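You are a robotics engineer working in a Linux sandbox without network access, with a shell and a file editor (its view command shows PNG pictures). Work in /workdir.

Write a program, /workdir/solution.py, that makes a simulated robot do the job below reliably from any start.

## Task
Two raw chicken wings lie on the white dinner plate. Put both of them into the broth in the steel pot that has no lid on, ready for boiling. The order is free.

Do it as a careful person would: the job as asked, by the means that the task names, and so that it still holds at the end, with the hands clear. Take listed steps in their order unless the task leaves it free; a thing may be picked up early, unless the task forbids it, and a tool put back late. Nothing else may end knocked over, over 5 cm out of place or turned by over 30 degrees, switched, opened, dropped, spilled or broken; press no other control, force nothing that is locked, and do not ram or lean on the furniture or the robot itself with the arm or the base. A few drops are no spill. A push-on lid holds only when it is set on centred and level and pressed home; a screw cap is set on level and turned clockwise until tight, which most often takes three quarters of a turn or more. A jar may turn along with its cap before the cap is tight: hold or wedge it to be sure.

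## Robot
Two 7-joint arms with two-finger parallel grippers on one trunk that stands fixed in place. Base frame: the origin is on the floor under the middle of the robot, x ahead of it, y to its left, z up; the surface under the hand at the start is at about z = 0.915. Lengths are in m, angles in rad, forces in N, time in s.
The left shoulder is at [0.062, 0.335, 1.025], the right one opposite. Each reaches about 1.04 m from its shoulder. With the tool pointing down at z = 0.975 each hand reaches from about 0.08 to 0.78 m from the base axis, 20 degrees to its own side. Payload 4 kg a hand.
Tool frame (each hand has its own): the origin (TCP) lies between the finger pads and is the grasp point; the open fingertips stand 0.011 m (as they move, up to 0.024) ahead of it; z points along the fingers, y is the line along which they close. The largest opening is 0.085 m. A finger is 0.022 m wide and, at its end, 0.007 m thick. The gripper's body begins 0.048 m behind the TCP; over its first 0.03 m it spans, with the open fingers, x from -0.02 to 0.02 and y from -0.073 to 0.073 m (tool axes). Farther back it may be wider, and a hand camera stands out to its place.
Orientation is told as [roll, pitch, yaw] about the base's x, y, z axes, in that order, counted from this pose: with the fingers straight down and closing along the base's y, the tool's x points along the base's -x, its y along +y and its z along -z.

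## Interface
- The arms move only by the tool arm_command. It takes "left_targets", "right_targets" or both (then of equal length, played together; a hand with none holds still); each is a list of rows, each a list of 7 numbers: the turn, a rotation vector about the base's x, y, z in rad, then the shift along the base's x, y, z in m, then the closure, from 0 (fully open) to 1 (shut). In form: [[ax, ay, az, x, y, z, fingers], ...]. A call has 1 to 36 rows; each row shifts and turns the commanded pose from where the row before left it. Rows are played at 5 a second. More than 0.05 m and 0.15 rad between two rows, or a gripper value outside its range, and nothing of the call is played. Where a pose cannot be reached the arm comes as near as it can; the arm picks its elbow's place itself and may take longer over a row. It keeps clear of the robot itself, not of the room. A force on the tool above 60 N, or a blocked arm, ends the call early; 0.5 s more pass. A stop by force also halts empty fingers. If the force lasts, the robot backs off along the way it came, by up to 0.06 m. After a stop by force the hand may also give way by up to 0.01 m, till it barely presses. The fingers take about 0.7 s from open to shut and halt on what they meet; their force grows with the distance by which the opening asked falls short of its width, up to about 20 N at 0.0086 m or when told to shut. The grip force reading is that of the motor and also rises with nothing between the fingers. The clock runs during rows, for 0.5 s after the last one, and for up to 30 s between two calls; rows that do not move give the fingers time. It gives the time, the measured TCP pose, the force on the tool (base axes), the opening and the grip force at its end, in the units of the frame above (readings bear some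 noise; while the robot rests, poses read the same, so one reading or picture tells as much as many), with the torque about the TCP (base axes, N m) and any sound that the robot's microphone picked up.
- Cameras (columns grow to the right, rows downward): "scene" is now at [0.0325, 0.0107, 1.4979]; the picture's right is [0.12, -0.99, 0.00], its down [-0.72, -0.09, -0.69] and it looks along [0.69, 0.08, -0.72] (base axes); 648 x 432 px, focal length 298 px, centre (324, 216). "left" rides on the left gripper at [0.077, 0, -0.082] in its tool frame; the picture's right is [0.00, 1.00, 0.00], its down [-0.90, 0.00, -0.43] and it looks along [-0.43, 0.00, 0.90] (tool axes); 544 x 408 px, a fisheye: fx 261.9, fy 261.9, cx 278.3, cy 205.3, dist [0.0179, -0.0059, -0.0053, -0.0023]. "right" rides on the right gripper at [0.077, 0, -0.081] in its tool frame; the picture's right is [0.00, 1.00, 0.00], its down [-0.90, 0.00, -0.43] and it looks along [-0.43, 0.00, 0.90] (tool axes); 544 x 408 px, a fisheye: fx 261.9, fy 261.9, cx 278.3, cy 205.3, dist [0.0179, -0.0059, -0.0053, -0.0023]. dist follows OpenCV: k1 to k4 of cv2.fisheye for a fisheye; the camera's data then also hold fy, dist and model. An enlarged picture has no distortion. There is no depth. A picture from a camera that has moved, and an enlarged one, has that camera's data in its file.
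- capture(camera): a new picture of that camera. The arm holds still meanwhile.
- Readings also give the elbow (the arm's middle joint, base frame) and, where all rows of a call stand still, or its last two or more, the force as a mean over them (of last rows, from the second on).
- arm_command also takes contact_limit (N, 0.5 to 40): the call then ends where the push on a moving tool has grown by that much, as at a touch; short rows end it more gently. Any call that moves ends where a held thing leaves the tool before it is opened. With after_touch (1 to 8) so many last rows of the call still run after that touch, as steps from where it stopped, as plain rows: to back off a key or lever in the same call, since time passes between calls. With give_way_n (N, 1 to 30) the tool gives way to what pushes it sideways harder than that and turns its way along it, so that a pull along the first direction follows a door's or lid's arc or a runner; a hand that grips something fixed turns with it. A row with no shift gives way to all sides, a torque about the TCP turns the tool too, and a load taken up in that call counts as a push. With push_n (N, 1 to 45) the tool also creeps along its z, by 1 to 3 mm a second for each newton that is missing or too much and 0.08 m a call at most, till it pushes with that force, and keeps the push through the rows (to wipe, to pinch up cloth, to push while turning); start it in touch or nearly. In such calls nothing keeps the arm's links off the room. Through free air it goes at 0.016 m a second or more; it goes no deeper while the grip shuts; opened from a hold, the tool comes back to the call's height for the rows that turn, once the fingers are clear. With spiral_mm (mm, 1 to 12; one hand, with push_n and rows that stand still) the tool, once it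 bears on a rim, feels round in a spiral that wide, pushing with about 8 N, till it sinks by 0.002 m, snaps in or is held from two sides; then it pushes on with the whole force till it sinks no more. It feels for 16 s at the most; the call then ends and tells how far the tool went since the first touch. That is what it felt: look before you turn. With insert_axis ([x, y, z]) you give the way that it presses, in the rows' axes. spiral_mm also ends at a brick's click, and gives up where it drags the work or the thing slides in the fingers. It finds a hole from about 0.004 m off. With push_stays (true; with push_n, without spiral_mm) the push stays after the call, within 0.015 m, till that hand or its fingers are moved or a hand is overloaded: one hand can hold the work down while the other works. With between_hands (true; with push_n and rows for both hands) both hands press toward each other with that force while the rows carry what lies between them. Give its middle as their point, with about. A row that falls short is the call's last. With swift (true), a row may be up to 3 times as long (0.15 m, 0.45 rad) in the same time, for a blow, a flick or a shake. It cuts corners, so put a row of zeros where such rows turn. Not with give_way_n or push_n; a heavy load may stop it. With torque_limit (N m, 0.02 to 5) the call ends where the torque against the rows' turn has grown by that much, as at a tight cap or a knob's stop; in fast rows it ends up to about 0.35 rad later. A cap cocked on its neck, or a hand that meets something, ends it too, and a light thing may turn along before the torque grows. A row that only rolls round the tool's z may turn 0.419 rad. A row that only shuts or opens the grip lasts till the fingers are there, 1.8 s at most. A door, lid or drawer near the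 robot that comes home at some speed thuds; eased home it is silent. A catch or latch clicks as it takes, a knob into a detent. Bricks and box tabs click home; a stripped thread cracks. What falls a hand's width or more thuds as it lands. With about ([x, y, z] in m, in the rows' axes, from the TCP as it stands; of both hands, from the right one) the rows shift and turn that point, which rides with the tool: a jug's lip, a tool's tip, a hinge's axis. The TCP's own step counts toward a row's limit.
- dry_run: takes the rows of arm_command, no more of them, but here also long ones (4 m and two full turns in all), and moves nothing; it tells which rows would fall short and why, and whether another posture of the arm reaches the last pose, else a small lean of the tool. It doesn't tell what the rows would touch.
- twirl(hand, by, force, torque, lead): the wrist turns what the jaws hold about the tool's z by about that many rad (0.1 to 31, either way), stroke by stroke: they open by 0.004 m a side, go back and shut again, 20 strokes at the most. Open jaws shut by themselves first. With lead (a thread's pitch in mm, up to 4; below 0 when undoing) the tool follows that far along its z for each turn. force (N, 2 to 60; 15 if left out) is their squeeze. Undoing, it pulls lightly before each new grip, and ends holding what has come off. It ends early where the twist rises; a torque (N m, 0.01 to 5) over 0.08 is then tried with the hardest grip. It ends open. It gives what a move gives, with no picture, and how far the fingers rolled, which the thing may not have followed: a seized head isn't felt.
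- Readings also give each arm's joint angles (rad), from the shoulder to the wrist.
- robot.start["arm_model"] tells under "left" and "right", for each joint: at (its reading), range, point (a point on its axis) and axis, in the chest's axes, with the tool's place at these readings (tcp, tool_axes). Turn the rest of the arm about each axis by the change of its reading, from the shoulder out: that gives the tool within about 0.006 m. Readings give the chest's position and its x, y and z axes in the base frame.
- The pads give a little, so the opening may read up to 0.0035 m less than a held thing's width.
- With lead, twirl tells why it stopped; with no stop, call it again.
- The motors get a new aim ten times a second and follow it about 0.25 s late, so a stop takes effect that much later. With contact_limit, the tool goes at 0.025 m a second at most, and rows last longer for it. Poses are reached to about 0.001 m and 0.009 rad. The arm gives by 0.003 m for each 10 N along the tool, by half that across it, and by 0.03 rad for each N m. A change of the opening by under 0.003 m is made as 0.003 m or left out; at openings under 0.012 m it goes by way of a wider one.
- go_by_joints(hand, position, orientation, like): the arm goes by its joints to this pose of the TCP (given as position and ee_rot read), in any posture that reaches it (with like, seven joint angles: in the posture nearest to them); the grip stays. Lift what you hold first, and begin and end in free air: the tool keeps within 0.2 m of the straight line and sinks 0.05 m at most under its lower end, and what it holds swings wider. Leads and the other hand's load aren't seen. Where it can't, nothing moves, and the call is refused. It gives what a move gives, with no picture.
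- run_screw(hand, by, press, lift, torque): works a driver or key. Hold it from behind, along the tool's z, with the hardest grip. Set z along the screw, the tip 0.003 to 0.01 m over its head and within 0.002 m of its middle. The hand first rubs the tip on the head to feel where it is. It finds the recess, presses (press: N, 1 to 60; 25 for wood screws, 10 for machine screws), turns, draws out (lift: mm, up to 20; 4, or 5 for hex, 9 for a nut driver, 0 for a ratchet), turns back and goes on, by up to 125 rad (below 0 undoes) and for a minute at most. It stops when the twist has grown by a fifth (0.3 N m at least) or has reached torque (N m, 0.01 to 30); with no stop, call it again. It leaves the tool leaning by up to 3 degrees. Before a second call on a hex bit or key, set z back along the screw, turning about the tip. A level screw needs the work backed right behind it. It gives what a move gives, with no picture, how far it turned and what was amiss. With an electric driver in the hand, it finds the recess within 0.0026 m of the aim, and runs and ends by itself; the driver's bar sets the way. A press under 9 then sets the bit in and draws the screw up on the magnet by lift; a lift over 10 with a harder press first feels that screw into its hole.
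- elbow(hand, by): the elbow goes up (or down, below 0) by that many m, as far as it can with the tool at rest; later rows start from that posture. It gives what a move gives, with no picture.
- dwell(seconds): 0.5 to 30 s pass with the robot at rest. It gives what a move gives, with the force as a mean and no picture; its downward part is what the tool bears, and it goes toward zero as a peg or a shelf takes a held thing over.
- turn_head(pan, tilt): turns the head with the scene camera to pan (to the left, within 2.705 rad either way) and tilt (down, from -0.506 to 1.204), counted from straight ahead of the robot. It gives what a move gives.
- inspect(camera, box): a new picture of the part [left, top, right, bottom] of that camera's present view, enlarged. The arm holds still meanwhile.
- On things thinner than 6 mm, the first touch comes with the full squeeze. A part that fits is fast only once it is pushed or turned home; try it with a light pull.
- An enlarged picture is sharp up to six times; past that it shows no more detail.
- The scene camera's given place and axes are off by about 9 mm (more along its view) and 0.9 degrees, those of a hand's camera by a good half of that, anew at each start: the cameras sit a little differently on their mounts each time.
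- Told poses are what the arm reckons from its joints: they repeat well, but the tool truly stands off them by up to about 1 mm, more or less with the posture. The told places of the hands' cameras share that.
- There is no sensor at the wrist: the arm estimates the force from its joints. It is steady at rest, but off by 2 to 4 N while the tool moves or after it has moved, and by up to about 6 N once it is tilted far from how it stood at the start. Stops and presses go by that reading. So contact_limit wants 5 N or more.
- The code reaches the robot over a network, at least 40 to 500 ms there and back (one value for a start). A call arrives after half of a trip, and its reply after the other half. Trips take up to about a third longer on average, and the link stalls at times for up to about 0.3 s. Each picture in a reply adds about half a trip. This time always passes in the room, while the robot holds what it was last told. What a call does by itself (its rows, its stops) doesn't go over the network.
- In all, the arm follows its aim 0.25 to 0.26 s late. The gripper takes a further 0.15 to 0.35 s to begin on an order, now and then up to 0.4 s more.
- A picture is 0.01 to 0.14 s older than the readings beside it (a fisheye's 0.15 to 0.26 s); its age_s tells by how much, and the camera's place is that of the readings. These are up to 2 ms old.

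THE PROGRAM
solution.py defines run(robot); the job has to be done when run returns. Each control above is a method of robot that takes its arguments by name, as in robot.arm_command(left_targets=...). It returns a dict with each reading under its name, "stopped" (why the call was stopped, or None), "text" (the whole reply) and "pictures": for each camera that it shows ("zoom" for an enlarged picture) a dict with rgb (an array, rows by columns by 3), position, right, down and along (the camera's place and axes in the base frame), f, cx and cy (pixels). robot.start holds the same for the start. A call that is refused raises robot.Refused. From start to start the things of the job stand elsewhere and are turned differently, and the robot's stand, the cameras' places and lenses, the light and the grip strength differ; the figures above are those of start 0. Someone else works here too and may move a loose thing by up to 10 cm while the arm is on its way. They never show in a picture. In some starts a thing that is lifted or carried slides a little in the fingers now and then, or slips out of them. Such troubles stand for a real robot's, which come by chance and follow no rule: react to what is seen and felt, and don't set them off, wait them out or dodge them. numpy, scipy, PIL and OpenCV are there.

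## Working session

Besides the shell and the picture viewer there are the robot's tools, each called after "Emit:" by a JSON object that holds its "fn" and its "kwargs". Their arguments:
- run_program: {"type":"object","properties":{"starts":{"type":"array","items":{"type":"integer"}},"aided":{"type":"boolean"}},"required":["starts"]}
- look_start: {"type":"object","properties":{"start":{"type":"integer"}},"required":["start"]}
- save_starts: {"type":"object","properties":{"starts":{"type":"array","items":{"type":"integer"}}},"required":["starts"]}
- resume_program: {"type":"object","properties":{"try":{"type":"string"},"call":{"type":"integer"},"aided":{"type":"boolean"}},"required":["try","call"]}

Start 0 reads:
t: 0.0
left_position: [0.3244, 0.1898, 1.2808]
left_ee_rot: [-0.001, -0.002, 0.0]
left_force: [0.0, 0.0, 0.0]
left_torque: [0.0, 0.0, 0.0]
left_opening: 0.0851
left_finger_force: 0.0
left_joint angles: [0.452, 0.049, -0.033, 1.042, 0.002, 2.049, 2.658]
left_elbow: [0.081, 0.326, 1.445]
right_position: [0.3736, -0.3356, 1.1293]
right_ee_rot: [0.002, 0.0, 0.0]
right_force: [0.0, 0.0, 0.0]
right_torque: [0.0, 0.0, 0.0]
right_opening: 0.0851
right_finger_force: 0.1
right_joint angles: [-1.881, -0.312, -1.396, 1.569, -0.311, 1.627, -2.665]
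right_elbow: [0.0909, -0.1979, 1.4231]
chest position: [-0.0001, -0.0001, 1.0248]
chest axes: [[1.0, 0.0, 0.0], [0.0, 1.0, 0.0], [0.0, 0.0, 1.0]]
head pan, tilt: [0.12, 0.806]
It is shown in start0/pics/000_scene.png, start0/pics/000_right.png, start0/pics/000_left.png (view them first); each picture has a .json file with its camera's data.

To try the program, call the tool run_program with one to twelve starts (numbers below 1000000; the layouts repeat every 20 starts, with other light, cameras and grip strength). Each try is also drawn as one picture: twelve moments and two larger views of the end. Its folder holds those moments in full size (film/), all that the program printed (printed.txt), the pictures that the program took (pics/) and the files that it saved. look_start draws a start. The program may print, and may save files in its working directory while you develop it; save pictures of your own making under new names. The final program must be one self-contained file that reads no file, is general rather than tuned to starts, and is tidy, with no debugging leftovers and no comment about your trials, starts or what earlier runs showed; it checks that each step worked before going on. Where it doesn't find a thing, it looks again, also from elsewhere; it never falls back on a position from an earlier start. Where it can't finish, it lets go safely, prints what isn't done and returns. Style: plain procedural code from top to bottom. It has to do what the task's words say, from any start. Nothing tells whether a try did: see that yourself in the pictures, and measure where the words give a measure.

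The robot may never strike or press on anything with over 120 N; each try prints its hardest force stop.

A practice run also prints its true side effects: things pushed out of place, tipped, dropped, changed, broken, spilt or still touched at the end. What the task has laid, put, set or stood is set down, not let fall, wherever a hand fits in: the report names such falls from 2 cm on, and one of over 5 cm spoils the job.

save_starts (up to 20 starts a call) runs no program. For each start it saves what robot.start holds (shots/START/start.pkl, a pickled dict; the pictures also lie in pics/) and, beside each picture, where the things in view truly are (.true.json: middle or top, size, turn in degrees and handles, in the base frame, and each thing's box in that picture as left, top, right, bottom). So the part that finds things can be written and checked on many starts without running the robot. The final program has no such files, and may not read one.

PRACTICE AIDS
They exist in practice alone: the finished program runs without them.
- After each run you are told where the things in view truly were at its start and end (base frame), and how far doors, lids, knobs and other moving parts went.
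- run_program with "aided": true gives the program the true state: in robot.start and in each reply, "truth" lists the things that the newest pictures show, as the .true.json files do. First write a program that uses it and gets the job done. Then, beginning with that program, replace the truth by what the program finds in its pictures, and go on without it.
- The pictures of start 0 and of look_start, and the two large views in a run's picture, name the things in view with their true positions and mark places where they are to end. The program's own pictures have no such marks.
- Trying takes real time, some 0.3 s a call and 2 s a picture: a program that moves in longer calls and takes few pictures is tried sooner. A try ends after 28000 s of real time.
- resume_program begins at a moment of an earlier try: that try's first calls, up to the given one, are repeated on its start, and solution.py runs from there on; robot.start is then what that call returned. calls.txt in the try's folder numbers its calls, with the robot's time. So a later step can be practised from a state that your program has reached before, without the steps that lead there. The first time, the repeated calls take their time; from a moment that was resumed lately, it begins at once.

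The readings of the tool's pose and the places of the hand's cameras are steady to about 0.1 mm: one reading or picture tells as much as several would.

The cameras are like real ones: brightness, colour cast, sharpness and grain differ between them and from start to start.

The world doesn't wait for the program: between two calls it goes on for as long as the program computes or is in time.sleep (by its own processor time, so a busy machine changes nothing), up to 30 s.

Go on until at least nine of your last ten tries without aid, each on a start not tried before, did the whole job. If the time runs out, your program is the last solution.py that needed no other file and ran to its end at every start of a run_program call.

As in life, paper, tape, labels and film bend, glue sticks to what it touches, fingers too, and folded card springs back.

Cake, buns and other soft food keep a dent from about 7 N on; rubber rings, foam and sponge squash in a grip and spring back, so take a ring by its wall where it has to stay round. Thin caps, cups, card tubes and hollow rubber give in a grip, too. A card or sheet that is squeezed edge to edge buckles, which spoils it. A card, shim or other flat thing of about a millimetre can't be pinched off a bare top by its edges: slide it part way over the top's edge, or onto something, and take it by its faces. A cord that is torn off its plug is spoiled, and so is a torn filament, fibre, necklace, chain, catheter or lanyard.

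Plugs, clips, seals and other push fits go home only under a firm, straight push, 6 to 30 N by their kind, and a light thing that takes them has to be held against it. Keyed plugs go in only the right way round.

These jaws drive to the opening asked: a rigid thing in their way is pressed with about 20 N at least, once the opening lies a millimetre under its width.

```bash
cd /workdir; ls -laR . | head -50; cat start0/pics/*.json; nproc; free -g; python3 -c "import cv2, scipy, numpy; print(cv2.__version__, scipy.__version__, numpy.__version__)"; pip list 2>/dev/null
```

```text
.:
total 16
drwxr-xr-x  4 agent agent 4096 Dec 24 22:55 .
drwxr-xr-x 22 root  root  4096 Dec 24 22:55 ..
drwxr-xr-x  2 agent agent 4096 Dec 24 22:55 pics
drwxr-xr-x  3 agent agent 4096 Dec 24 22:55 start0

./pics:
total 8
drwxr-xr-x 2 agent agent 4096 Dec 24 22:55 .
drwxr-xr-x 4 agent agent 4096 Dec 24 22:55 ..

./start0:
total 12
drwxr-xr-x 3 agent agent 4096 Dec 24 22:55 .
drwxr-xr-x 4 agent agent 4096 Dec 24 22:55 ..
drwxr-xr-x 2 agent agent 4096 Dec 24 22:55 pics

./start0/pics:
total 1040
drwxr-xr-x 2 agent agent   4096 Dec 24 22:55 .
drwxr-xr-x 3 agent agent   4096 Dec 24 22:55 ..
-rw-r--r-- 1 agent agent    273 Jan  1  1970 000_left.json
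-rw-r--r-- 1 agent agent 307163 Jan  1  1970 000_left.png
-rw-r--r-- 1 agent agent    272 Jan  1  1970 000_right.json
-rw-r--r-- 1 agent agent 295324 Jan  1  1970 000_right.png
-rw-r--r-- 1 agent agent    196 Jan  1  1970 000_scene.json
-rw-r--r-- 1 agent agent 435473 Jan  1  1970 000_scene.png
{"position": [0.249, 0.1894, 1.3614], "right": [0.0006, 1.0, -0.0015], "down": [0.9024, 0.0001, 0.4311], "along": [0.4311, -0.0017, -0.9024], "f": 261.9, "cx": 278.3, "cy": 205.3, "fy": 261.9, "dist": [0.0179, -0.0059, -0.0053, -0.0023], "model": "fisheye", "age_s": 0.247}{"position": [0.2959, -0.3363, 1.2097], "right": [0.0004, 1.0, 0.0013], "down": [0.9025, -0.0009, 0.4306], "along": [0.4306, 0.001, -0.9025], "f": 261.9, "cx": 278.3, "cy": 205.3, "fy": 261.9, "dist": [0.0179, -0.0059, -0.0053, -0.0023], "model": "fisheye", "age_s": 0.24}{"position": [0.0325, 0.0107, 1.4979], "right": [0.1202, -0.9927, 0.0], "down": [-0.7166, -0.0868, -0.692], "along": [0.687, 0.0832, -0.7219], "f": 297.8, "cx": 324.0, "cy": 216.0, "age_s": 0.043}2
               total        used        free      shared  buff/cache   available
Mem:               3           0           3           0           0           3
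Swap:              0           0           0
4.12.0 1.16.1 2.3.5
```

View /workdir/start0/pics/000_scene.png

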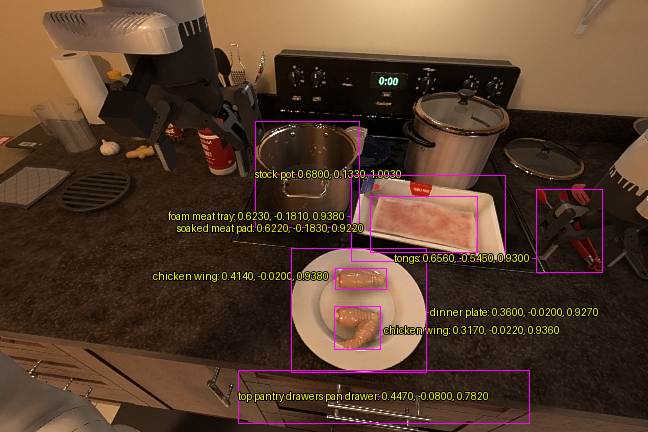

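View /workdir/start0/pics/000_right.png

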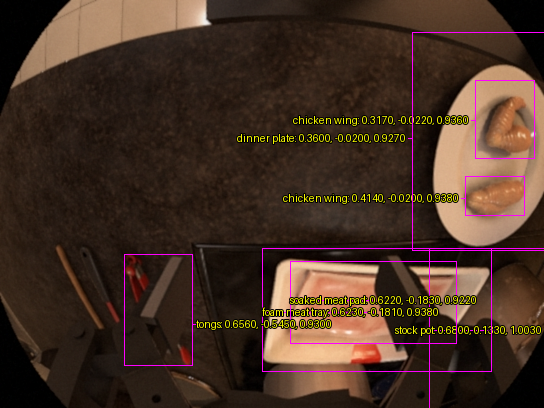

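View /workdir/start0/pics/000_left.png

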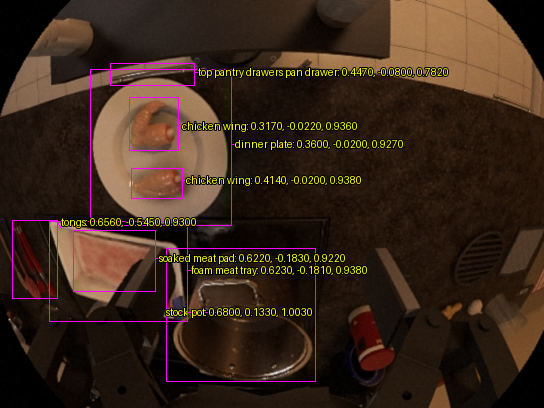

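Emit:
{"fn": "save_starts", "kwargs": {"starts": [0,1,2,3,4,5,6,7,8,9,10,11,12,13,14,15,16,17,18,19]}}

```text
shots/0: start.pkl, pics/000_scene.true.json, pics/000_right.true.json, pics/000_left.true.json
shots/1: start.pkl, pics/000_scene.true.json, pics/000_right.true.json, pics/000_left.true.json
shots/2: start.pkl, pics/000_scene.true.json, pics/000_right.true.json, pics/000_left.true.json
shots/3: start.pkl, pics/000_scene.true.json, pics/000_right.true.json, pics/000_left.true.json
shots/4: start.pkl, pics/000_scene.true.json, pics/000_right.true.json, pics/000_left.true.json
shots/5: start.pkl, pics/000_scene.true.json, pics/000_right.true.json, pics/000_left.true.json
shots/6: start.pkl, pics/000_scene.true.json, pics/000_right.true.json, pics/000_left.true.json
shots/7: start.pkl, pics/000_scene.true.json, pics/000_right.true.json, pics/000_left.true.json
shots/8: start.pkl, pics/000_scene.true.json, pics/000_right.true.json, pics/000_left.true.json
shots/9: start.pkl, pics/000_scene.true.json, pics/000_right.true.json, pics/000_left.true.json
shots/10: start.pkl, pics/000_scene.true.json, pics/000_right.true.json, pics/000_left.true.json
shots/11: start.pkl, pics/000_scene.true.json, pics/000_right.true.json, pics/000_left.true.json
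shots/12: start.pkl, pics/000_scene.true.json, pics/000_right.true.json, pics/000_left.true.json
shots/13: start.pkl, pics/000_scene.true.json, pics/000_right.true.json, pics/000_left.true.json
shots/14: start.pkl, pics/000_scene.true.json, pics/000_right.true.json, pics/000_left.true.json
shots/15: start.pkl, pics/000_scene.true.json, pics/000_right.true.json, pics/000_left.true.json
shots/16: start.pkl, pics/000_scene.true.json, pics/000_right.true.json, pics/000_left.true.json
shots/17: start.pkl, pics/000_scene.true.json, pics/000_right.true.json, pics/000_left.true.json
shots/18: start.pkl, pics/000_scene.true.json, pics/000_right.true.json, pics/000_left.true.json
shots/19: start.pkl, pics/000_scene.true.json, pics/000_right.true.json, pics/000_left.true.json
```

Emit:
{"fn": "look_start", "kwargs": {"start": 1}}

```text
t: 0.0
left_position: [0.3739, 0.3357, 1.1293]
left_ee_rot: [0.0, -0.002, -0.002]
left_force: [0.0, 0.0, 0.0]
left_torque: [0.0, 0.0, 0.0]
left_opening: 0.0852
left_finger_force: 0.2
left_joint angles: [-1.883, -0.318, -1.391, 1.567, -0.314, 1.628, -2.66]
left_elbow: [0.0919, 0.196, 1.4221]
right_position: [0.3383, -0.1642, 1.2794]
right_ee_rot: [0.002, -0.002, 0.0]
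right_force: [0.0, 0.0, 0.0]
right_torque: [0.0, 0.0, 0.0]
right_opening: 0.0852
right_finger_force: 0.0
right_joint angles: [0.508, 0.108, -0.033, 0.981, 0.003, 2.051, 2.604]
right_elbow: [0.1021, -0.313, 1.4429]
chest position: [-0.0001, -0.0001, 1.0248]
chest axes: [[1.0, -0.0002, 0.0], [0.0002, 1.0, 0.0], [0.0, 0.0, 1.0]]
head pan, tilt: [-0.047, 0.831]
pictures: runs/002_start1/pics/000_scene.png, runs/002_start1/pics/000_right.png, runs/002_start1/pics/000_left.png
```

```bash
cd /workdir; cat shots/0/pics/000_scene.true.json; echo; python3 -c "
import pickle
s=pickle.load(open('shots/0/start.pkl','rb'))
for k,v in s.items():
    if k=='pictures':
        for c,p in v.items(): print(c,{a:(b if a!='rgb' else b.shape) for a,b in p.items()})
    else: print(k,repr(v))
"
python3 -c "
import cv2, numpy as np
for j in range(4):
    ims=[cv2.imread(f'shots/{i}/pics/000_scene.png') for i in range(j*6,min(j*6+6,20))]
    while len(ims)<6: ims.append(ims[0]*0)
    cv2.imwrite(f'pics/m{j}.png',np.vstack([np.hstack(ims[k*2:k*2+2]) for k in range(3)]))
"
```

```text
{"time_s": 0.0, "things": [{"name": "chicken wing", "centre": [0.414, -0.02, 0.938], "corners": [[0.425, -0.078, 0.934], [0.431, 0.017, 0.933], [0.387, 0.021, 0.938], [0.416, -0.079, 0.932]], "top_z": 0.96, "box": [335, 268, 386, 289]}, {"name": "stock pot", "centre": [0.68, 0.133, 1.003], "size": [0.255, 0.32, 0.175], "yaw": -90.0, "tilt": 0, "foot_top_z": [0.915, 1.09], "handles": [[0.83, 0.15, 1.057], [0.53, 0.116, 1.057]], "box": [255, 121, 359, 227]}, {"name": "chicken wing", "centre": [0.317, -0.022, 0.936], "corners": [[0.342, -0.053, 0.933], [0.32, 0.023, 0.944], [0.271, -0.014, 0.936], [0.333, -0.066, 0.933]], "top_z": 0.956, "box": [334, 306, 380, 349]}, {"name": "foam meat tray", "centre": [0.623, -0.181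, 0.938], "size": [0.35, 0.232, 0.045], "yaw": -97.0, "tilt": 0, "foot_top_z": [0.915, 0.96], "box": [351, 175, 505, 261]}, {"name": "soaked meat pad", "centre": [0.622, -0.183, 0.922], "corners": [[0.708, -0.068, 0.925], [0.566, -0.041, 0.921], [0.529, -0.297, 0.921], [0.669, -0.32, 0.928]], "top_z": 0.928, "own_corners": [[0.566, -0.041, 0.921], [0.529, -0.297, 0.921], [0.669, -0.32, 0.928], [0.708, -0.068, 0.925]], "lies_open": 1.0, "box": [370, 196, 477, 252]}, {"name": "dinner plate", "centre": [0.36, -0.02, 0.927], "size": [0.27, 0.266, 0.025], "yaw": -90.0, "tilt": 0, "foot_top_z": [0.915, 0.94], "box": [291, 248, 426, 372]}, {"name": "tongs", "centre": [0.656, -0.545, 0.93], "size": [0.269, 0.045, 0.03], "yaw": 0.0, "tilt": 0, "foot_top_z": [0.915, 0.945], "handles": [[0.624, -0.56, 0.93]], "box": [536, 189, 602, 272]}, {"name": "top pantry drawers pan drawer", "centre": [0.447, -0.08, 0.782], "handles": [[0.202, -0.08, 0.8]], "moves": "slides", "axis": [-1.0, 0.0, 0.0], "now": 0.0, "shut_open": [0.0, 0.475], "box": [238, 370, 529, 423]}]}
stopped None
text 't: 0.0\nleft_position: [0.3244, 0.1898, 1.2808]\nleft_ee_rot: [-0.001, -0.002, 0.0]\nleft_force: [0.0, 0.0, 0.0]\nleft_torque: [0.0, 0.0, 0.0]\nleft_opening: 0.0851\nleft_finger_force: 0.0\nleft_joint angles: [0.452, 0.049, -0.033, 1.042, 0.002, 2.049, 2.658]\nleft_elbow: [0.081, 0.326, 1.445]\nright_position: [0.3736, -0.3356, 1.1293]\nright_ee_rot: [0.002, 0.0, 0.0]\nright_force: [0.0, 0.0, 0.0]\nright_torque: [0.0, 0.0, 0.0]\nright_opening: 0.0851\nright_finger_force: 0.1\nright_joint angles: [-1.881, -0.312, -1.396, 1.569, -0.311, 1.627, -2.665]\nright_elbow: [0.0909, -0.1979, 1.4231]\nchest position: [-0.0001, -0.0001, 1.0248]\nchest axes: [[1.0, 0.0, 0.0], [0.0, 1.0, 0.0], [0.0, 0.0, 1.0]]\nhead pan, tilt: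 [0.12, 0.806]'
t 0.0
left_position [0.3244, 0.1898, 1.2808]
left_ee_rot [-0.001, -0.002, 0.0]
left_force [0.0, 0.0, 0.0]
left_torque [0.0, 0.0, 0.0]
left_opening 0.0851
left_finger_force 0.0
left_joint angles [0.452, 0.049, -0.033, 1.042, 0.002, 2.049, 2.658]
left_elbow [0.081, 0.326, 1.445]
right_position [0.3736, -0.3356, 1.1293]
right_ee_rot [0.002, 0.0, 0.0]
right_force [0.0, 0.0, 0.0]
right_torque [0.0, 0.0, 0.0]
right_opening 0.0851
right_finger_force 0.1
right_joint angles [-1.881, -0.312, -1.396, 1.569, -0.311, 1.627, -2.665]
right_elbow [0.0909, -0.1979, 1.4231]
chest position [-0.0001, -0.0001, 1.0248]
chest axes [[1.0, 0.0, 0.0], [0.0, 1.0, 0.0], [0.0, 0.0, 1.0]]
head pan, tilt [0.12, 0.806]
scene {'position': array([0.0325, 0.0107, 1.4979]), 'right': array([ 0.1202, -0.9927,  0.    ]), 'down': array([-0.7166, -0.0868, -0.692 ]), 'along': array([ 0.687 ,  0.0832, -0.7219]), 'f': 297.8, 'cx': 324.0, 'cy': 216.0, 'age_s': 0.043, 'rgb': (432, 648, 3)}
right {'position': array([ 0.2959, -0.3363,  1.2097]), 'right': array([4.0e-04, 1.0e+00, 1.3e-03]), 'down': array([ 9.025e-01, -9.000e-04,  4.306e-01]), 'along': array([ 0.4306,  0.001 , -0.9025]), 'f': 261.9, 'cx': 278.3, 'cy': 205.3, 'fy': 261.9, 'dist': array([ 0.0179, -0.0059, -0.0053, -0.0023]), 'model': 'fisheye', 'age_s': 0.24, 'rgb': (408, 544, 3)}
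left {'position': array([0.249 , 0.1894, 1.3614]), 'right': array([ 6.0e-04,  1.0e+00, -1.5e-03]), 'down': array([9.024e-01, 1.000e-04, 4.311e-01]), 'along': array([ 0.4311, -0.0017, -0.9024]), 'f': 261.9, 'cx': 278.3, 'cy': 205.3, 'fy': 261.9, 'dist': array([ 0.0179, -0.0059, -0.0053, -0.0023]), 'model': 'fisheye', 'age_s': 0.247, 'rgb': (408, 544, 3)}
arm_model {'left': {'at': [0.45169, 0.04869, -0.03403, 1.04179, 0.0014, 2.04971, 2.65744], 'range': [[-3.05433, 3.05433], [-2.19911, 2.19911], [-3.05433, 3.05433], [0.03491, 2.53073], [-3.05433, 3.05433], [-2.04204, 2.04204], [-3.05433, 3.05433]], 'point': [[0.06, 0.33, -0.1284], [0.0623, 0.3348, 0.0], [0.0744, 0.3361, 0.2101], [0.0806, 0.326, 0.4203], [0.2412, 0.2342, 0.5166], [0.3242, 0.1903, 0.5655], [0.3243, 0.19, 0.3981]], 'axis': [[0.0, 0.0, -1.0], [0.4365, 0.8997, 0.0], [0.0438, -0.0213, 0.9988], [0.4668, 0.8844, -0.0017], [0.7847, -0.4133, 0.462], [0.4662, 0.8847, -0.0004], [0.001, -0.0009, -1.0]], 'slides': [False, False, False, False, False, False, False], 'tcp': [0.3244, 0.1898, 0.256], 'tool_axes': [[-1.0, 0.0009, -0.001], [0.0009, 1.0, -0.0009], [0.001, -0.0009, -1.0]]}, 'right': {'at': [-1.88164, -0.31276, -1.39661, 1.56853, -0.30997, 1.62682, -2.66599], 'range': [[-3.05433, 3.05433], [-2.19911, 2.19911], [-3.05433, 3.05433], [0.03491, 2.53073], [-3.05433, 3.05433], [-2.04204, 2.04204], [-3.05433, 3.05433]], 'point': [[0.06, -0.33, -0.1284], [0.0549, -0.3284, 0.0], [0.0686, -0.2648, 0.2002], [0.0913, -0.1978, 0.3984], [0.2791, -0.2878, 0.4081], [0.3732, -0.3361, 0.414], [0.3734, -0.3357, 0.2465]], 'axis': [[0.0, 0.0, 1.0], [0.9521, -0.3059, 0.0], [-0.0941, -0.2929, -0.9515], [0.4516, 0.8392, -0.303], [-0.8875, 0.4575, -0.0555], [0.4582, 0.8889, 0.0017], [-0.0005, -0.0017, 1.0]], 'slides': [False, False, False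, False, False, False, False], 'tcp': [0.3734, -0.3355, 0.1045], 'tool_axes': [[-1.0, 0.0003, -0.0005], [0.0003, 1.0, 0.0017], [0.0005, 0.0017, -1.0]]}}
```

View /workdir/pics/m0.png

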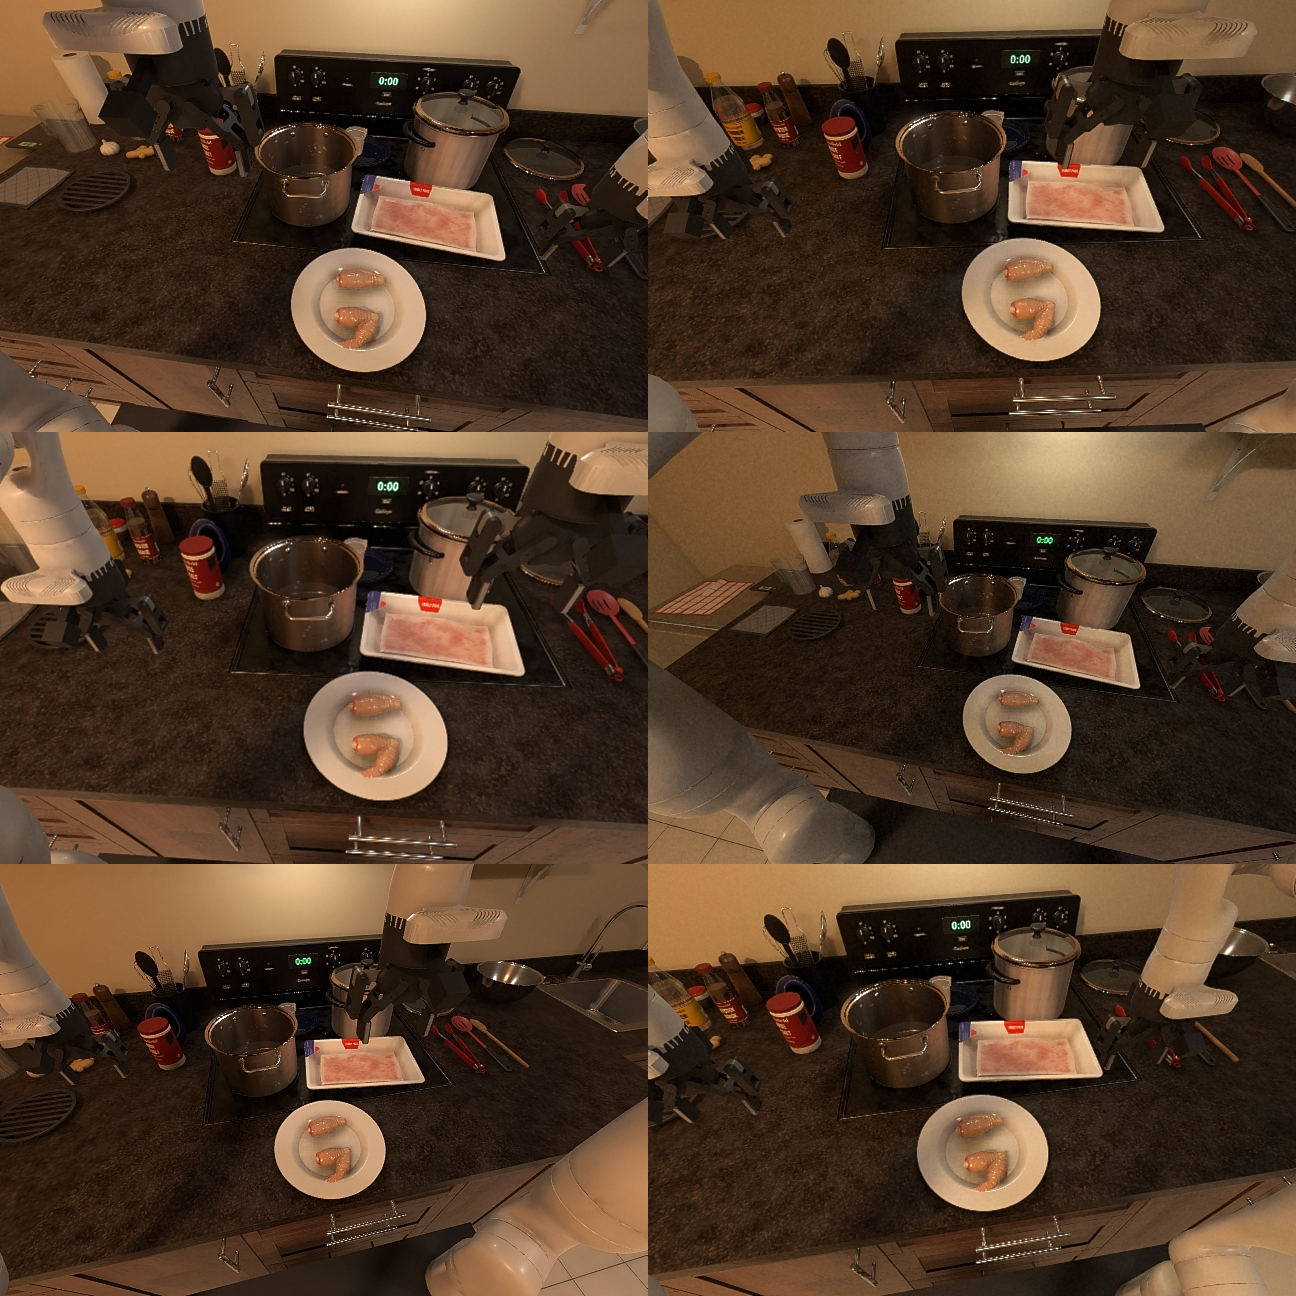

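```bash
cd /workdir; python3 -c "
import pickle,json
for i in range(20):
    s=pickle.load(open(f'shots/{i}/start.pkl','rb'))
    t=json.load(open(f'shots/{i}/pics/000_scene.true.json'))['things']
    p=s['pictures']['scene']
    print(i,'L',s['left_position'],s['left_ee_rot'],'R',s['right_position'],s['right_ee_rot'],s['head pan, tilt'],p['f'],p['rgb'].shape,p['position'], p.get('dist'), s['pictures']['left']['f'], s['pictures']['left']['rgb'].shape,s['chest position'])
    for o in t:
        if o['name'] in('chicken wing','stock pot','dinner plate'): print('    ',o['name'],o['centre'],o.get('size'),o.get('yaw'),o.get('top_z'),o.get('handles'),o.get('corners'))
"
```

```text
0 L [0.3244, 0.1898, 1.2808] [-0.001, -0.002, 0.0] R [0.3736, -0.3356, 1.1293] [0.002, 0.0, 0.0] [0.12, 0.806] 297.8 (432, 648, 3) [0.0325 0.0107 1.4979] None 261.9 (408, 544, 3) [-0.0001, -0.0001, 1.0248]
     chicken wing [0.414, -0.02, 0.938] None None 0.96 None [[0.425, -0.078, 0.934], [0.431, 0.017, 0.933], [0.387, 0.021, 0.938], [0.416, -0.079, 0.932]]
     stock pot [0.68, 0.133, 1.003] [0.255, 0.32, 0.175] -90.0 None [[0.83, 0.15, 1.057], [0.53, 0.116, 1.057]] None
     chicken wing [0.317, -0.022, 0.936] None None 0.956 None [[0.342, -0.053, 0.933], [0.32, 0.023, 0.944], [0.271, -0.014, 0.936], [0.333, -0.066, 0.933]]
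     dinner plate [0.36, -0.02, 0.927] [0.27, 0.266, 0.025] -90.0 None None None
1 L [0.3739, 0.3357, 1.1293] [0.0, -0.002, -0.002] R [0.3383, -0.1642, 1.2794] [0.002, -0.002, 0.0] [-0.047, 0.831] 328.2 (432, 648, 3) [ 0.0317 -0.0042  1.4957] None 261.9 (408, 544, 3) [-0.0001, -0.0001, 1.0248]
     chicken wing [0.414, -0.12, 0.938] None None 0.96 None [[0.425, -0.178, 0.934], [0.431, -0.084, 0.933], [0.387, -0.079, 0.938], [0.416, -0.179, 0.932]]
     stock pot [0.68, 0.033, 1.003] [0.255, 0.32, 0.175] -90.0 None [[0.83, 0.05, 1.057], [0.53, 0.016, 1.057]] None
     chicken wing [0.317, -0.122, 0.936] None None 0.956 None [[0.342, -0.153, 0.933], [0.32, -0.077, 0.944], [0.271, -0.114, 0.936], [0.333, -0.166, 0.933]]
     dinner plate [0.36, -0.12, 0.927] [0.27, 0.266, 0.025] -90.0 None None None
2 L [0.3738, 0.3353, 1.1294] [0.0, -0.002, 0.0] R [0.3256, -0.188, 1.2803] [0.0, 0.0, 0.0] [0.065, 0.82] 336.6 (432, 648, 3) [0.0322 0.0056 1.4967] None 261.9 (408, 544, 3) [-0.0002, 0.0, 1.0248]
     chicken wing [0.414, -0.07, 0.938] None None 0.96 None [[0.425, -0.128, 0.934], [0.431, -0.034, 0.933], [0.387, -0.029, 0.938], [0.416, -0.129, 0.932]]
     stock pot [0.68, 0.083, 1.003] [0.255, 0.32, 0.175] -90.0 None [[0.83, 0.1, 1.057], [0.53, 0.066, 1.057]] None
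     chicken wing [0.317, -0.072, 0.936] None None 0.956 None [[0.342, -0.103, 0.933], [0.32, -0.027, 0.944], [0.271, -0.064, 0.936], [0.333, -0.116, 0.933]]
     dinner plate [0.36, -0.07, 0.927] [0.27, 0.266, 0.025] -90.0 None None None
3 L [0.3248, 0.1896, 1.2806] [0.0, 0.0, 0.002] R [0.3735, -0.3352, 1.1291] [0.0, 0.0, 0.002] [0.195, 0.768] 242.3 (432, 648, 3) [0.0336 0.0177 1.5014] None 261.9 (408, 544, 3) [0.0001, -0.0002, 1.0248]
     chicken wing [0.414, -0.02, 0.938] None None 0.96 None [[0.425, -0.078, 0.934], [0.431, 0.017, 0.933], [0.387, 0.021, 0.938], [0.416, -0.079, 0.932]]
     stock pot [0.68, 0.133, 1.003] [0.255, 0.32, 0.175] -90.0 None [[0.83, 0.15, 1.057], [0.53, 0.116, 1.057]] None
     chicken wing [0.317, -0.022, 0.936] None None 0.956 None [[0.342, -0.053, 0.933], [0.32, 0.023, 0.944], [0.271, -0.014, 0.936], [0.333, -0.066, 0.933]]
     dinner plate [0.36, -0.02, 0.927] [0.27, 0.266, 0.025] -90.0 None None None
4 L [0.499, 0.3353, 1.1297] [0.0, -0.002, 0.0] R [0.3188, -0.1998, 1.2805] [0.0, 0.0, 0.0] [-0.216, 0.784] 257.8 (432, 648, 3) [ 0.0324 -0.0194  1.5   ] None 261.9 (408, 544, 3) [-0.0002, 0.0, 1.0249]
     chicken wing [0.414, -0.12, 0.938] None None 0.96 None [[0.425, -0.178, 0.934], [0.431, -0.084, 0.933], [0.387, -0.079, 0.938], [0.416, -0.179, 0.932]]
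     stock pot [0.68, 0.033, 1.003] [0.255, 0.32, 0.175] -90.0 None [[0.83, 0.05, 1.057], [0.53, 0.016, 1.057]] None
     chicken wing [0.317, -0.122, 0.936] None None 0.956 None [[0.342, -0.153, 0.933], [0.32, -0.077, 0.944], [0.271, -0.114, 0.936], [0.333, -0.166, 0.933]]
     dinner plate [0.36, -0.12, 0.927] [0.27, 0.266, 0.025] -90.0 None None None
5 L [0.3743, 0.3348, 1.1298] [0.002, -0.002, -0.002] R [0.3734, -0.3351, 1.1291] [0.0, 0.0, 0.002] [-0.145, 0.815] 310.2 (432, 648, 3) [ 0.0317 -0.0128  1.4971] None 261.9 (408, 544, 3) [-0.0002, 0.0, 1.0247]
     chicken wing [0.414, -0.07, 0.938] None None 0.96 None [[0.425, -0.128, 0.934], [0.431, -0.033, 0.933], [0.387, -0.029, 0.938], [0.416, -0.129, 0.932]]
     stock pot [0.68, 0.083, 1.003] [0.255, 0.32, 0.175] -90.0 None [[0.83, 0.1, 1.057], [0.53, 0.066, 1.057]] None
     chicken wing [0.317, -0.072, 0.936] None None 0.956 None [[0.342, -0.103, 0.933], [0.32, -0.027, 0.944], [0.271, -0.064, 0.936], [0.333, -0.116, 0.933]]
     dinner plate [0.36, -0.07, 0.927] [0.27, 0.266, 0.025] -90.0 None None None
6 L [0.3293, 0.1797, 1.2801] [-0.002, -0.001, -0.005] R [0.3738, -0.3352, 1.1295] [0.002, -0.002, 0.0] [-0.143, 0.826] 242.8 (432, 648, 3) [ 0.0312 -0.0127  1.4962] None 261.9 (408, 544, 3) [0.0001, 0.0, 1.0247]
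     chicken wing [0.414, -0.02, 0.938] None None 0.96 None [[0.425, -0.078, 0.934], [0.431, 0.017, 0.933], [0.387, 0.021, 0.938], [0.416, -0.079, 0.932]]
     stock pot [0.68, 0.133, 1.003] [0.255, 0.32, 0.175] -90.0 None [[0.83, 0.15, 1.057], [0.53, 0.116, 1.057]] None
     chicken wing [0.317, -0.022, 0.936] None None 0.956 None [[0.342, -0.053, 0.933], [0.32, 0.023, 0.944], [0.271, -0.014, 0.936], [0.333, -0.066, 0.933]]
     dinner plate [0.36, -0.02, 0.927] [0.27, 0.266, 0.025] -90.0 None None None
7 L [0.3738, 0.3351, 1.1292] [0.0, -0.002, -0.002] R [0.3365, -0.1677, 1.2796] [0.002, -0.002, 0.0] [-0.26, 0.871] 317.3 (432, 648, 3) [ 0.0264 -0.0219  1.4922] None 261.9 (408, 544, 3) [-0.0, -0.0001, 1.0246]
     chicken wing [0.414, -0.12, 0.938] None None 0.96 None [[0.425, -0.178, 0.934], [0.431, -0.084, 0.933], [0.387, -0.079, 0.938], [0.416, -0.179, 0.932]]
     stock pot [0.68, 0.033, 1.003] [0.255, 0.32, 0.175] -90.0 None [[0.83, 0.05, 1.057], [0.53, 0.016, 1.057]] None
     chicken wing [0.317, -0.122, 0.936] None None 0.956 None [[0.342, -0.153, 0.933], [0.32, -0.077, 0.944], [0.271, -0.114, 0.936], [0.333, -0.166, 0.933]]
     dinner plate [0.36, -0.12, 0.927] [0.27, 0.266, 0.025] -90.0 None None None
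8 L [0.3736, 0.3354, 1.1293] [0.0, 0.0, 0.0] R [0.3434, -0.1539, 1.2789] [0.004, -0.005, 0.0] [-0.134, 0.768] 323.0 (432, 648, 3) [ 0.0345 -0.0122  1.5014] None 261.9 (408, 544, 3) [-0.0002, -0.0002, 1.0248]
     chicken wing [0.414, -0.07, 0.938] None None 0.96 None [[0.425, -0.128, 0.934], [0.431, -0.034, 0.933], [0.387, -0.029, 0.938], [0.416, -0.129, 0.932]]
     stock pot [0.68, 0.083, 1.003] [0.255, 0.32, 0.175] -90.0 None [[0.83, 0.1, 1.057], [0.53, 0.066, 1.057]] None
     chicken wing [0.317, -0.072, 0.936] None None 0.956 None [[0.342, -0.103, 0.933], [0.32, -0.027, 0.944], [0.271, -0.064, 0.936], [0.333, -0.116, 0.933]]
     dinner plate [0.36, -0.07, 0.927] [0.27, 0.266, 0.025] -90.0 None None None
9 L [0.3257, 0.1885, 1.2806] [0.0, -0.002, 0.002] R [0.3735, -0.3347, 1.1289] [0.002, 0.0, 0.0] [-0.054, 0.777] 282.6 (432, 648, 3) [ 0.0347 -0.0049  1.5006] None 261.9 (408, 544, 3) [-0.0, 0.0001, 1.0248]
     chicken wing [0.414, -0.02, 0.938] None None 0.96 None [[0.425, -0.078, 0.934], [0.431, 0.017, 0.933], [0.387, 0.021, 0.938], [0.416, -0.079, 0.932]]
     stock pot [0.68, 0.133, 1.003] [0.255, 0.32, 0.175] -90.0 None [[0.83, 0.15, 1.057], [0.53, 0.116, 1.057]] None
     chicken wing [0.317, -0.022, 0.936] None None 0.956 None [[0.342, -0.053, 0.933], [0.32, 0.023, 0.944], [0.271, -0.014, 0.936], [0.333, -0.066, 0.933]]
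     dinner plate [0.36, -0.02, 0.927] [0.27, 0.266, 0.025] -90.0 None None None
10 L [0.499, 0.3353, 1.1299] [0.0, -0.002, 0.0] R [0.3167, -0.2024, 1.2805] [0.0, 0.0, 0.0] [-0.255, 0.918] 249.4 (432, 648, 3) [ 0.0237 -0.0208  1.4883] None 261.9 (408, 544, 3) [0.0, 0.0001, 1.0247]
     chicken wing [0.414, -0.12, 0.938] None None 0.96 None [[0.425, -0.178, 0.934], [0.431, -0.084, 0.933], [0.387, -0.079, 0.938], [0.416, -0.179, 0.932]]
     stock pot [0.68, 0.033, 1.003] [0.255, 0.32, 0.175] -90.0 None [[0.83, 0.05, 1.057], [0.53, 0.016, 1.057]] None
     chicken wing [0.317, -0.122, 0.936] None None 0.956 None [[0.342, -0.153, 0.933], [0.32, -0.077, 0.944], [0.271, -0.114, 0.936], [0.333, -0.166, 0.933]]
     dinner plate [0.36, -0.12, 0.927] [0.27, 0.266, 0.025] -90.0 None None None
11 L [0.3735, 0.3354, 1.1293] [0.0, 0.0, 0.002] R [0.3737, -0.3355, 1.1295] [0.0, -0.002, 0.002] [-0.188, 0.826] 314.7 (432, 648, 3) [ 0.0305 -0.0165  1.4963] None 261.9 (408, 544, 3) [0.0001, 0.0002, 1.0247]
     chicken wing [0.414, -0.07, 0.938] None None 0.96 None [[0.425, -0.128, 0.934], [0.431, -0.033, 0.933], [0.387, -0.029, 0.938], [0.416, -0.129, 0.932]]
     stock pot [0.68, 0.083, 1.003] [0.255, 0.32, 0.175] -90.0 None [[0.83, 0.1, 1.057], [0.53, 0.066, 1.057]] None
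     chicken wing [0.317, -0.072, 0.936] None None 0.956 None [[0.342, -0.103, 0.933], [0.32, -0.027, 0.944], [0.271, -0.064, 0.936], [0.333, -0.116, 0.933]]
     dinner plate [0.36, -0.07, 0.927] [0.27, 0.266, 0.025] -90.0 None None None
12 L [0.3738, 0.3356, 1.1293] [0.0, -0.002, 0.002] R [0.3737, -0.3355, 1.1291] [0.002, 0.0, 0.0] [0.154, 0.925] 248.9 (432, 648, 3) [0.0248 0.0125 1.4877] None 261.9 (408, 544, 3) [-0.0, 0.0, 1.0247]
     chicken wing [0.414, -0.02, 0.938] None None 0.96 None [[0.425, -0.078, 0.934], [0.431, 0.017, 0.933], [0.387, 0.021, 0.938], [0.416, -0.079, 0.932]]
     stock pot [0.68, 0.133, 1.003] [0.255, 0.32, 0.175] -90.0 None [[0.83, 0.15, 1.057], [0.53, 0.116, 1.057]] None
     chicken wing [0.317, -0.022, 0.936] None None 0.956 None [[0.342, -0.053, 0.933], [0.32, 0.023, 0.944], [0.271, -0.014, 0.936], [0.333, -0.066, 0.933]]
     dinner plate [0.36, -0.02, 0.927] [0.27, 0.266, 0.025] -90.0 None None None
13 L [0.3731, 0.3349, 1.1291] [0.002, 0.002, 0.0] R [0.3114, -0.2096, 1.2807] [0.0, 0.0, 0.002] [-0.002, 0.764] 285.5 (432, 648, 3) [ 3.5400e-02 -2.0000e-04  1.5017e+00] None 261.9 (408, 544, 3) [-0.0001, -0.0001, 1.0247]
     chicken wing [0.414, -0.12, 0.938] None None 0.96 None [[0.425, -0.178, 0.934], [0.431, -0.084, 0.933], [0.387, -0.079, 0.938], [0.416, -0.179, 0.932]]
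     stock pot [0.68, 0.033, 1.003] [0.255, 0.32, 0.175] -90.0 None [[0.83, 0.05, 1.057], [0.53, 0.016, 1.057]] None
     chicken wing [0.317, -0.122, 0.936] None None 0.956 None [[0.342, -0.153, 0.933], [0.32, -0.077, 0.944], [0.271, -0.114, 0.936], [0.333, -0.166, 0.933]]
     dinner plate [0.36, -0.12, 0.927] [0.27, 0.266, 0.025] -90.0 None None None
14 L [0.3735, 0.3361, 1.1288] [0.0, 0.0, 0.0] R [0.3438, -0.1518, 1.2791] [0.004, -0.004, 0.0] [0.265, 0.92] 269.2 (432, 648, 3) [0.0234 0.0216 1.4883] None 261.9 (408, 544, 3) [0.0001, 0.0, 1.0249]
     chicken wing [0.414, -0.07, 0.938] None None 0.96 None [[0.425, -0.128, 0.934], [0.431, -0.034, 0.933], [0.387, -0.029, 0.938], [0.416, -0.129, 0.932]]
     stock pot [0.68, 0.083, 1.003] [0.255, 0.32, 0.175] -90.0 None [[0.83, 0.1, 1.057], [0.53, 0.066, 1.057]] None
     chicken wing [0.317, -0.072, 0.936] None None 0.956 None [[0.342, -0.103, 0.933], [0.32, -0.027, 0.944], [0.271, -0.064, 0.936], [0.333, -0.116, 0.933]]
     dinner plate [0.36, -0.07, 0.927] [0.27, 0.266, 0.025] -90.0 None None None
15 L [0.3737, 0.3349, 1.1295] [0.0, -0.002, -0.002] R [0.321, -0.1965, 1.2807] [0.0, -0.002, 0.0] [-0.082, 0.817] 330.8 (432, 648, 3) [ 0.0324 -0.0073  1.4971] None 261.9 (408, 544, 3) [0.0001, 0.0001, 1.0248]
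     chicken wing [0.414, -0.12, 0.938] None None 0.96 None [[0.425, -0.178, 0.934], [0.431, -0.084, 0.933], [0.387, -0.079, 0.938], [0.416, -0.179, 0.932]]
     stock pot [0.68, 0.033, 1.003] [0.255, 0.32, 0.175] -90.0 None [[0.83, 0.05, 1.057], [0.53, 0.016, 1.057]] None
     chicken wing [0.317, -0.122, 0.936] None None 0.956 None [[0.342, -0.153, 0.933], [0.32, -0.077, 0.944], [0.271, -0.114, 0.936], [0.333, -0.166, 0.933]]
     dinner plate [0.36, -0.12, 0.927] [0.27, 0.266, 0.025] -90.0 None None None
16 L [0.3736, 0.3354, 1.1293] [0.0, -0.002, 0.0] R [0.3368, -0.1679, 1.2794] [0.0, -0.002, 0.0] [0.211, 0.92] 242.9 (432, 648, 3) [0.0262 0.0177 1.4858] None 261.9 (408, 544, 3) [-0.0, 0.0, 1.0248]
     chicken wing [0.414, -0.07, 0.938] None None 0.96 None [[0.425, -0.128, 0.934], [0.431, -0.034, 0.933], [0.387, -0.029, 0.938], [0.416, -0.129, 0.932]]
     stock pot [0.68, 0.083, 1.003] [0.255, 0.32, 0.175] -90.0 None [[0.83, 0.1, 1.057], [0.53, 0.066, 1.057]] None
     chicken wing [0.317, -0.072, 0.936] None None 0.956 None [[0.342, -0.103, 0.933], [0.32, -0.027, 0.944], [0.271, -0.064, 0.936], [0.333, -0.116, 0.933]]
     dinner plate [0.36, -0.07, 0.927] [0.27, 0.266, 0.025] -90.0 None None None
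17 L [0.3732, 0.3351, 1.1293] [-0.002, 0.0, 0.002] R [0.3342, -0.1728, 1.2803] [0.002, -0.003, 0.002] [0.096, 0.745] 295.8 (432, 648, 3) [0.036  0.0089 1.5034] None 261.9 (408, 544, 3) [-0.0001, 0.0001, 1.0248]
     chicken wing [0.414, -0.07, 0.938] None None 0.96 None [[0.425, -0.128, 0.934], [0.431, -0.034, 0.933], [0.387, -0.029, 0.938], [0.416, -0.129, 0.932]]
     stock pot [0.68, 0.083, 1.003] [0.255, 0.32, 0.175] -90.0 None [[0.83, 0.1, 1.057], [0.53, 0.066, 1.057]] None
     chicken wing [0.317, -0.072, 0.936] None None 0.956 None [[0.342, -0.103, 0.933], [0.32, -0.027, 0.944], [0.271, -0.064, 0.936], [0.333, -0.116, 0.933]]
     dinner plate [0.36, -0.07, 0.927] [0.27, 0.266, 0.025] -90.0 None None None
18 L [0.3736, 0.3352, 1.1296] [0.0, 0.0, 0.0] R [0.3734, -0.3354, 1.1292] [0.0, 0.0, 0.0] [-0.199, 0.817] 301.5 (432, 648, 3) [ 0.0308 -0.0176  1.4969] None 261.9 (408, 544, 3) [0.0001, 0.0, 1.0248]
     chicken wing [0.414, -0.07, 0.938] None None 0.96 None [[0.425, -0.128, 0.934], [0.431, -0.033, 0.933], [0.387, -0.029, 0.938], [0.416, -0.129, 0.932]]
     stock pot [0.68, 0.083, 1.003] [0.255, 0.32, 0.175] -90.0 None [[0.83, 0.1, 1.057], [0.53, 0.066, 1.057]] None
     chicken wing [0.317, -0.072, 0.936] None None 0.956 None [[0.342, -0.103, 0.933], [0.32, -0.027, 0.944], [0.271, -0.064, 0.936], [0.333, -0.116, 0.933]]
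     dinner plate [0.36, -0.07, 0.927] [0.27, 0.266, 0.025] -90.0 None None None
19 L [0.3423, 0.1541, 1.2794] [-0.003, -0.004, 0.0] R [0.3407, -0.159, 1.2794] [0.002, -0.004, 0.0] [-0.169, 0.888] 299.5 (432, 648, 3) [ 0.027  -0.0142  1.4908] None 261.9 (408, 544, 3) [-0.0001, -0.0001, 1.0247]
     chicken wing [0.414, -0.07, 0.938] None None 0.96 None [[0.425, -0.128, 0.934], [0.431, -0.034, 0.933], [0.387, -0.029, 0.938], [0.416, -0.129, 0.932]]
     stock pot [0.68, 0.083, 1.003] [0.255, 0.32, 0.175] -90.0 None [[0.83, 0.1, 1.057], [0.53, 0.066, 1.057]] None
     chicken wing [0.317, -0.072, 0.936] None None 0.956 None [[0.342, -0.103, 0.933], [0.32, -0.027, 0.944], [0.271, -0.064, 0.936], [0.333, -0.116, 0.933]]
     dinner plate [0.36, -0.07, 0.927] [0.27, 0.266, 0.025] -90.0 None None None
```

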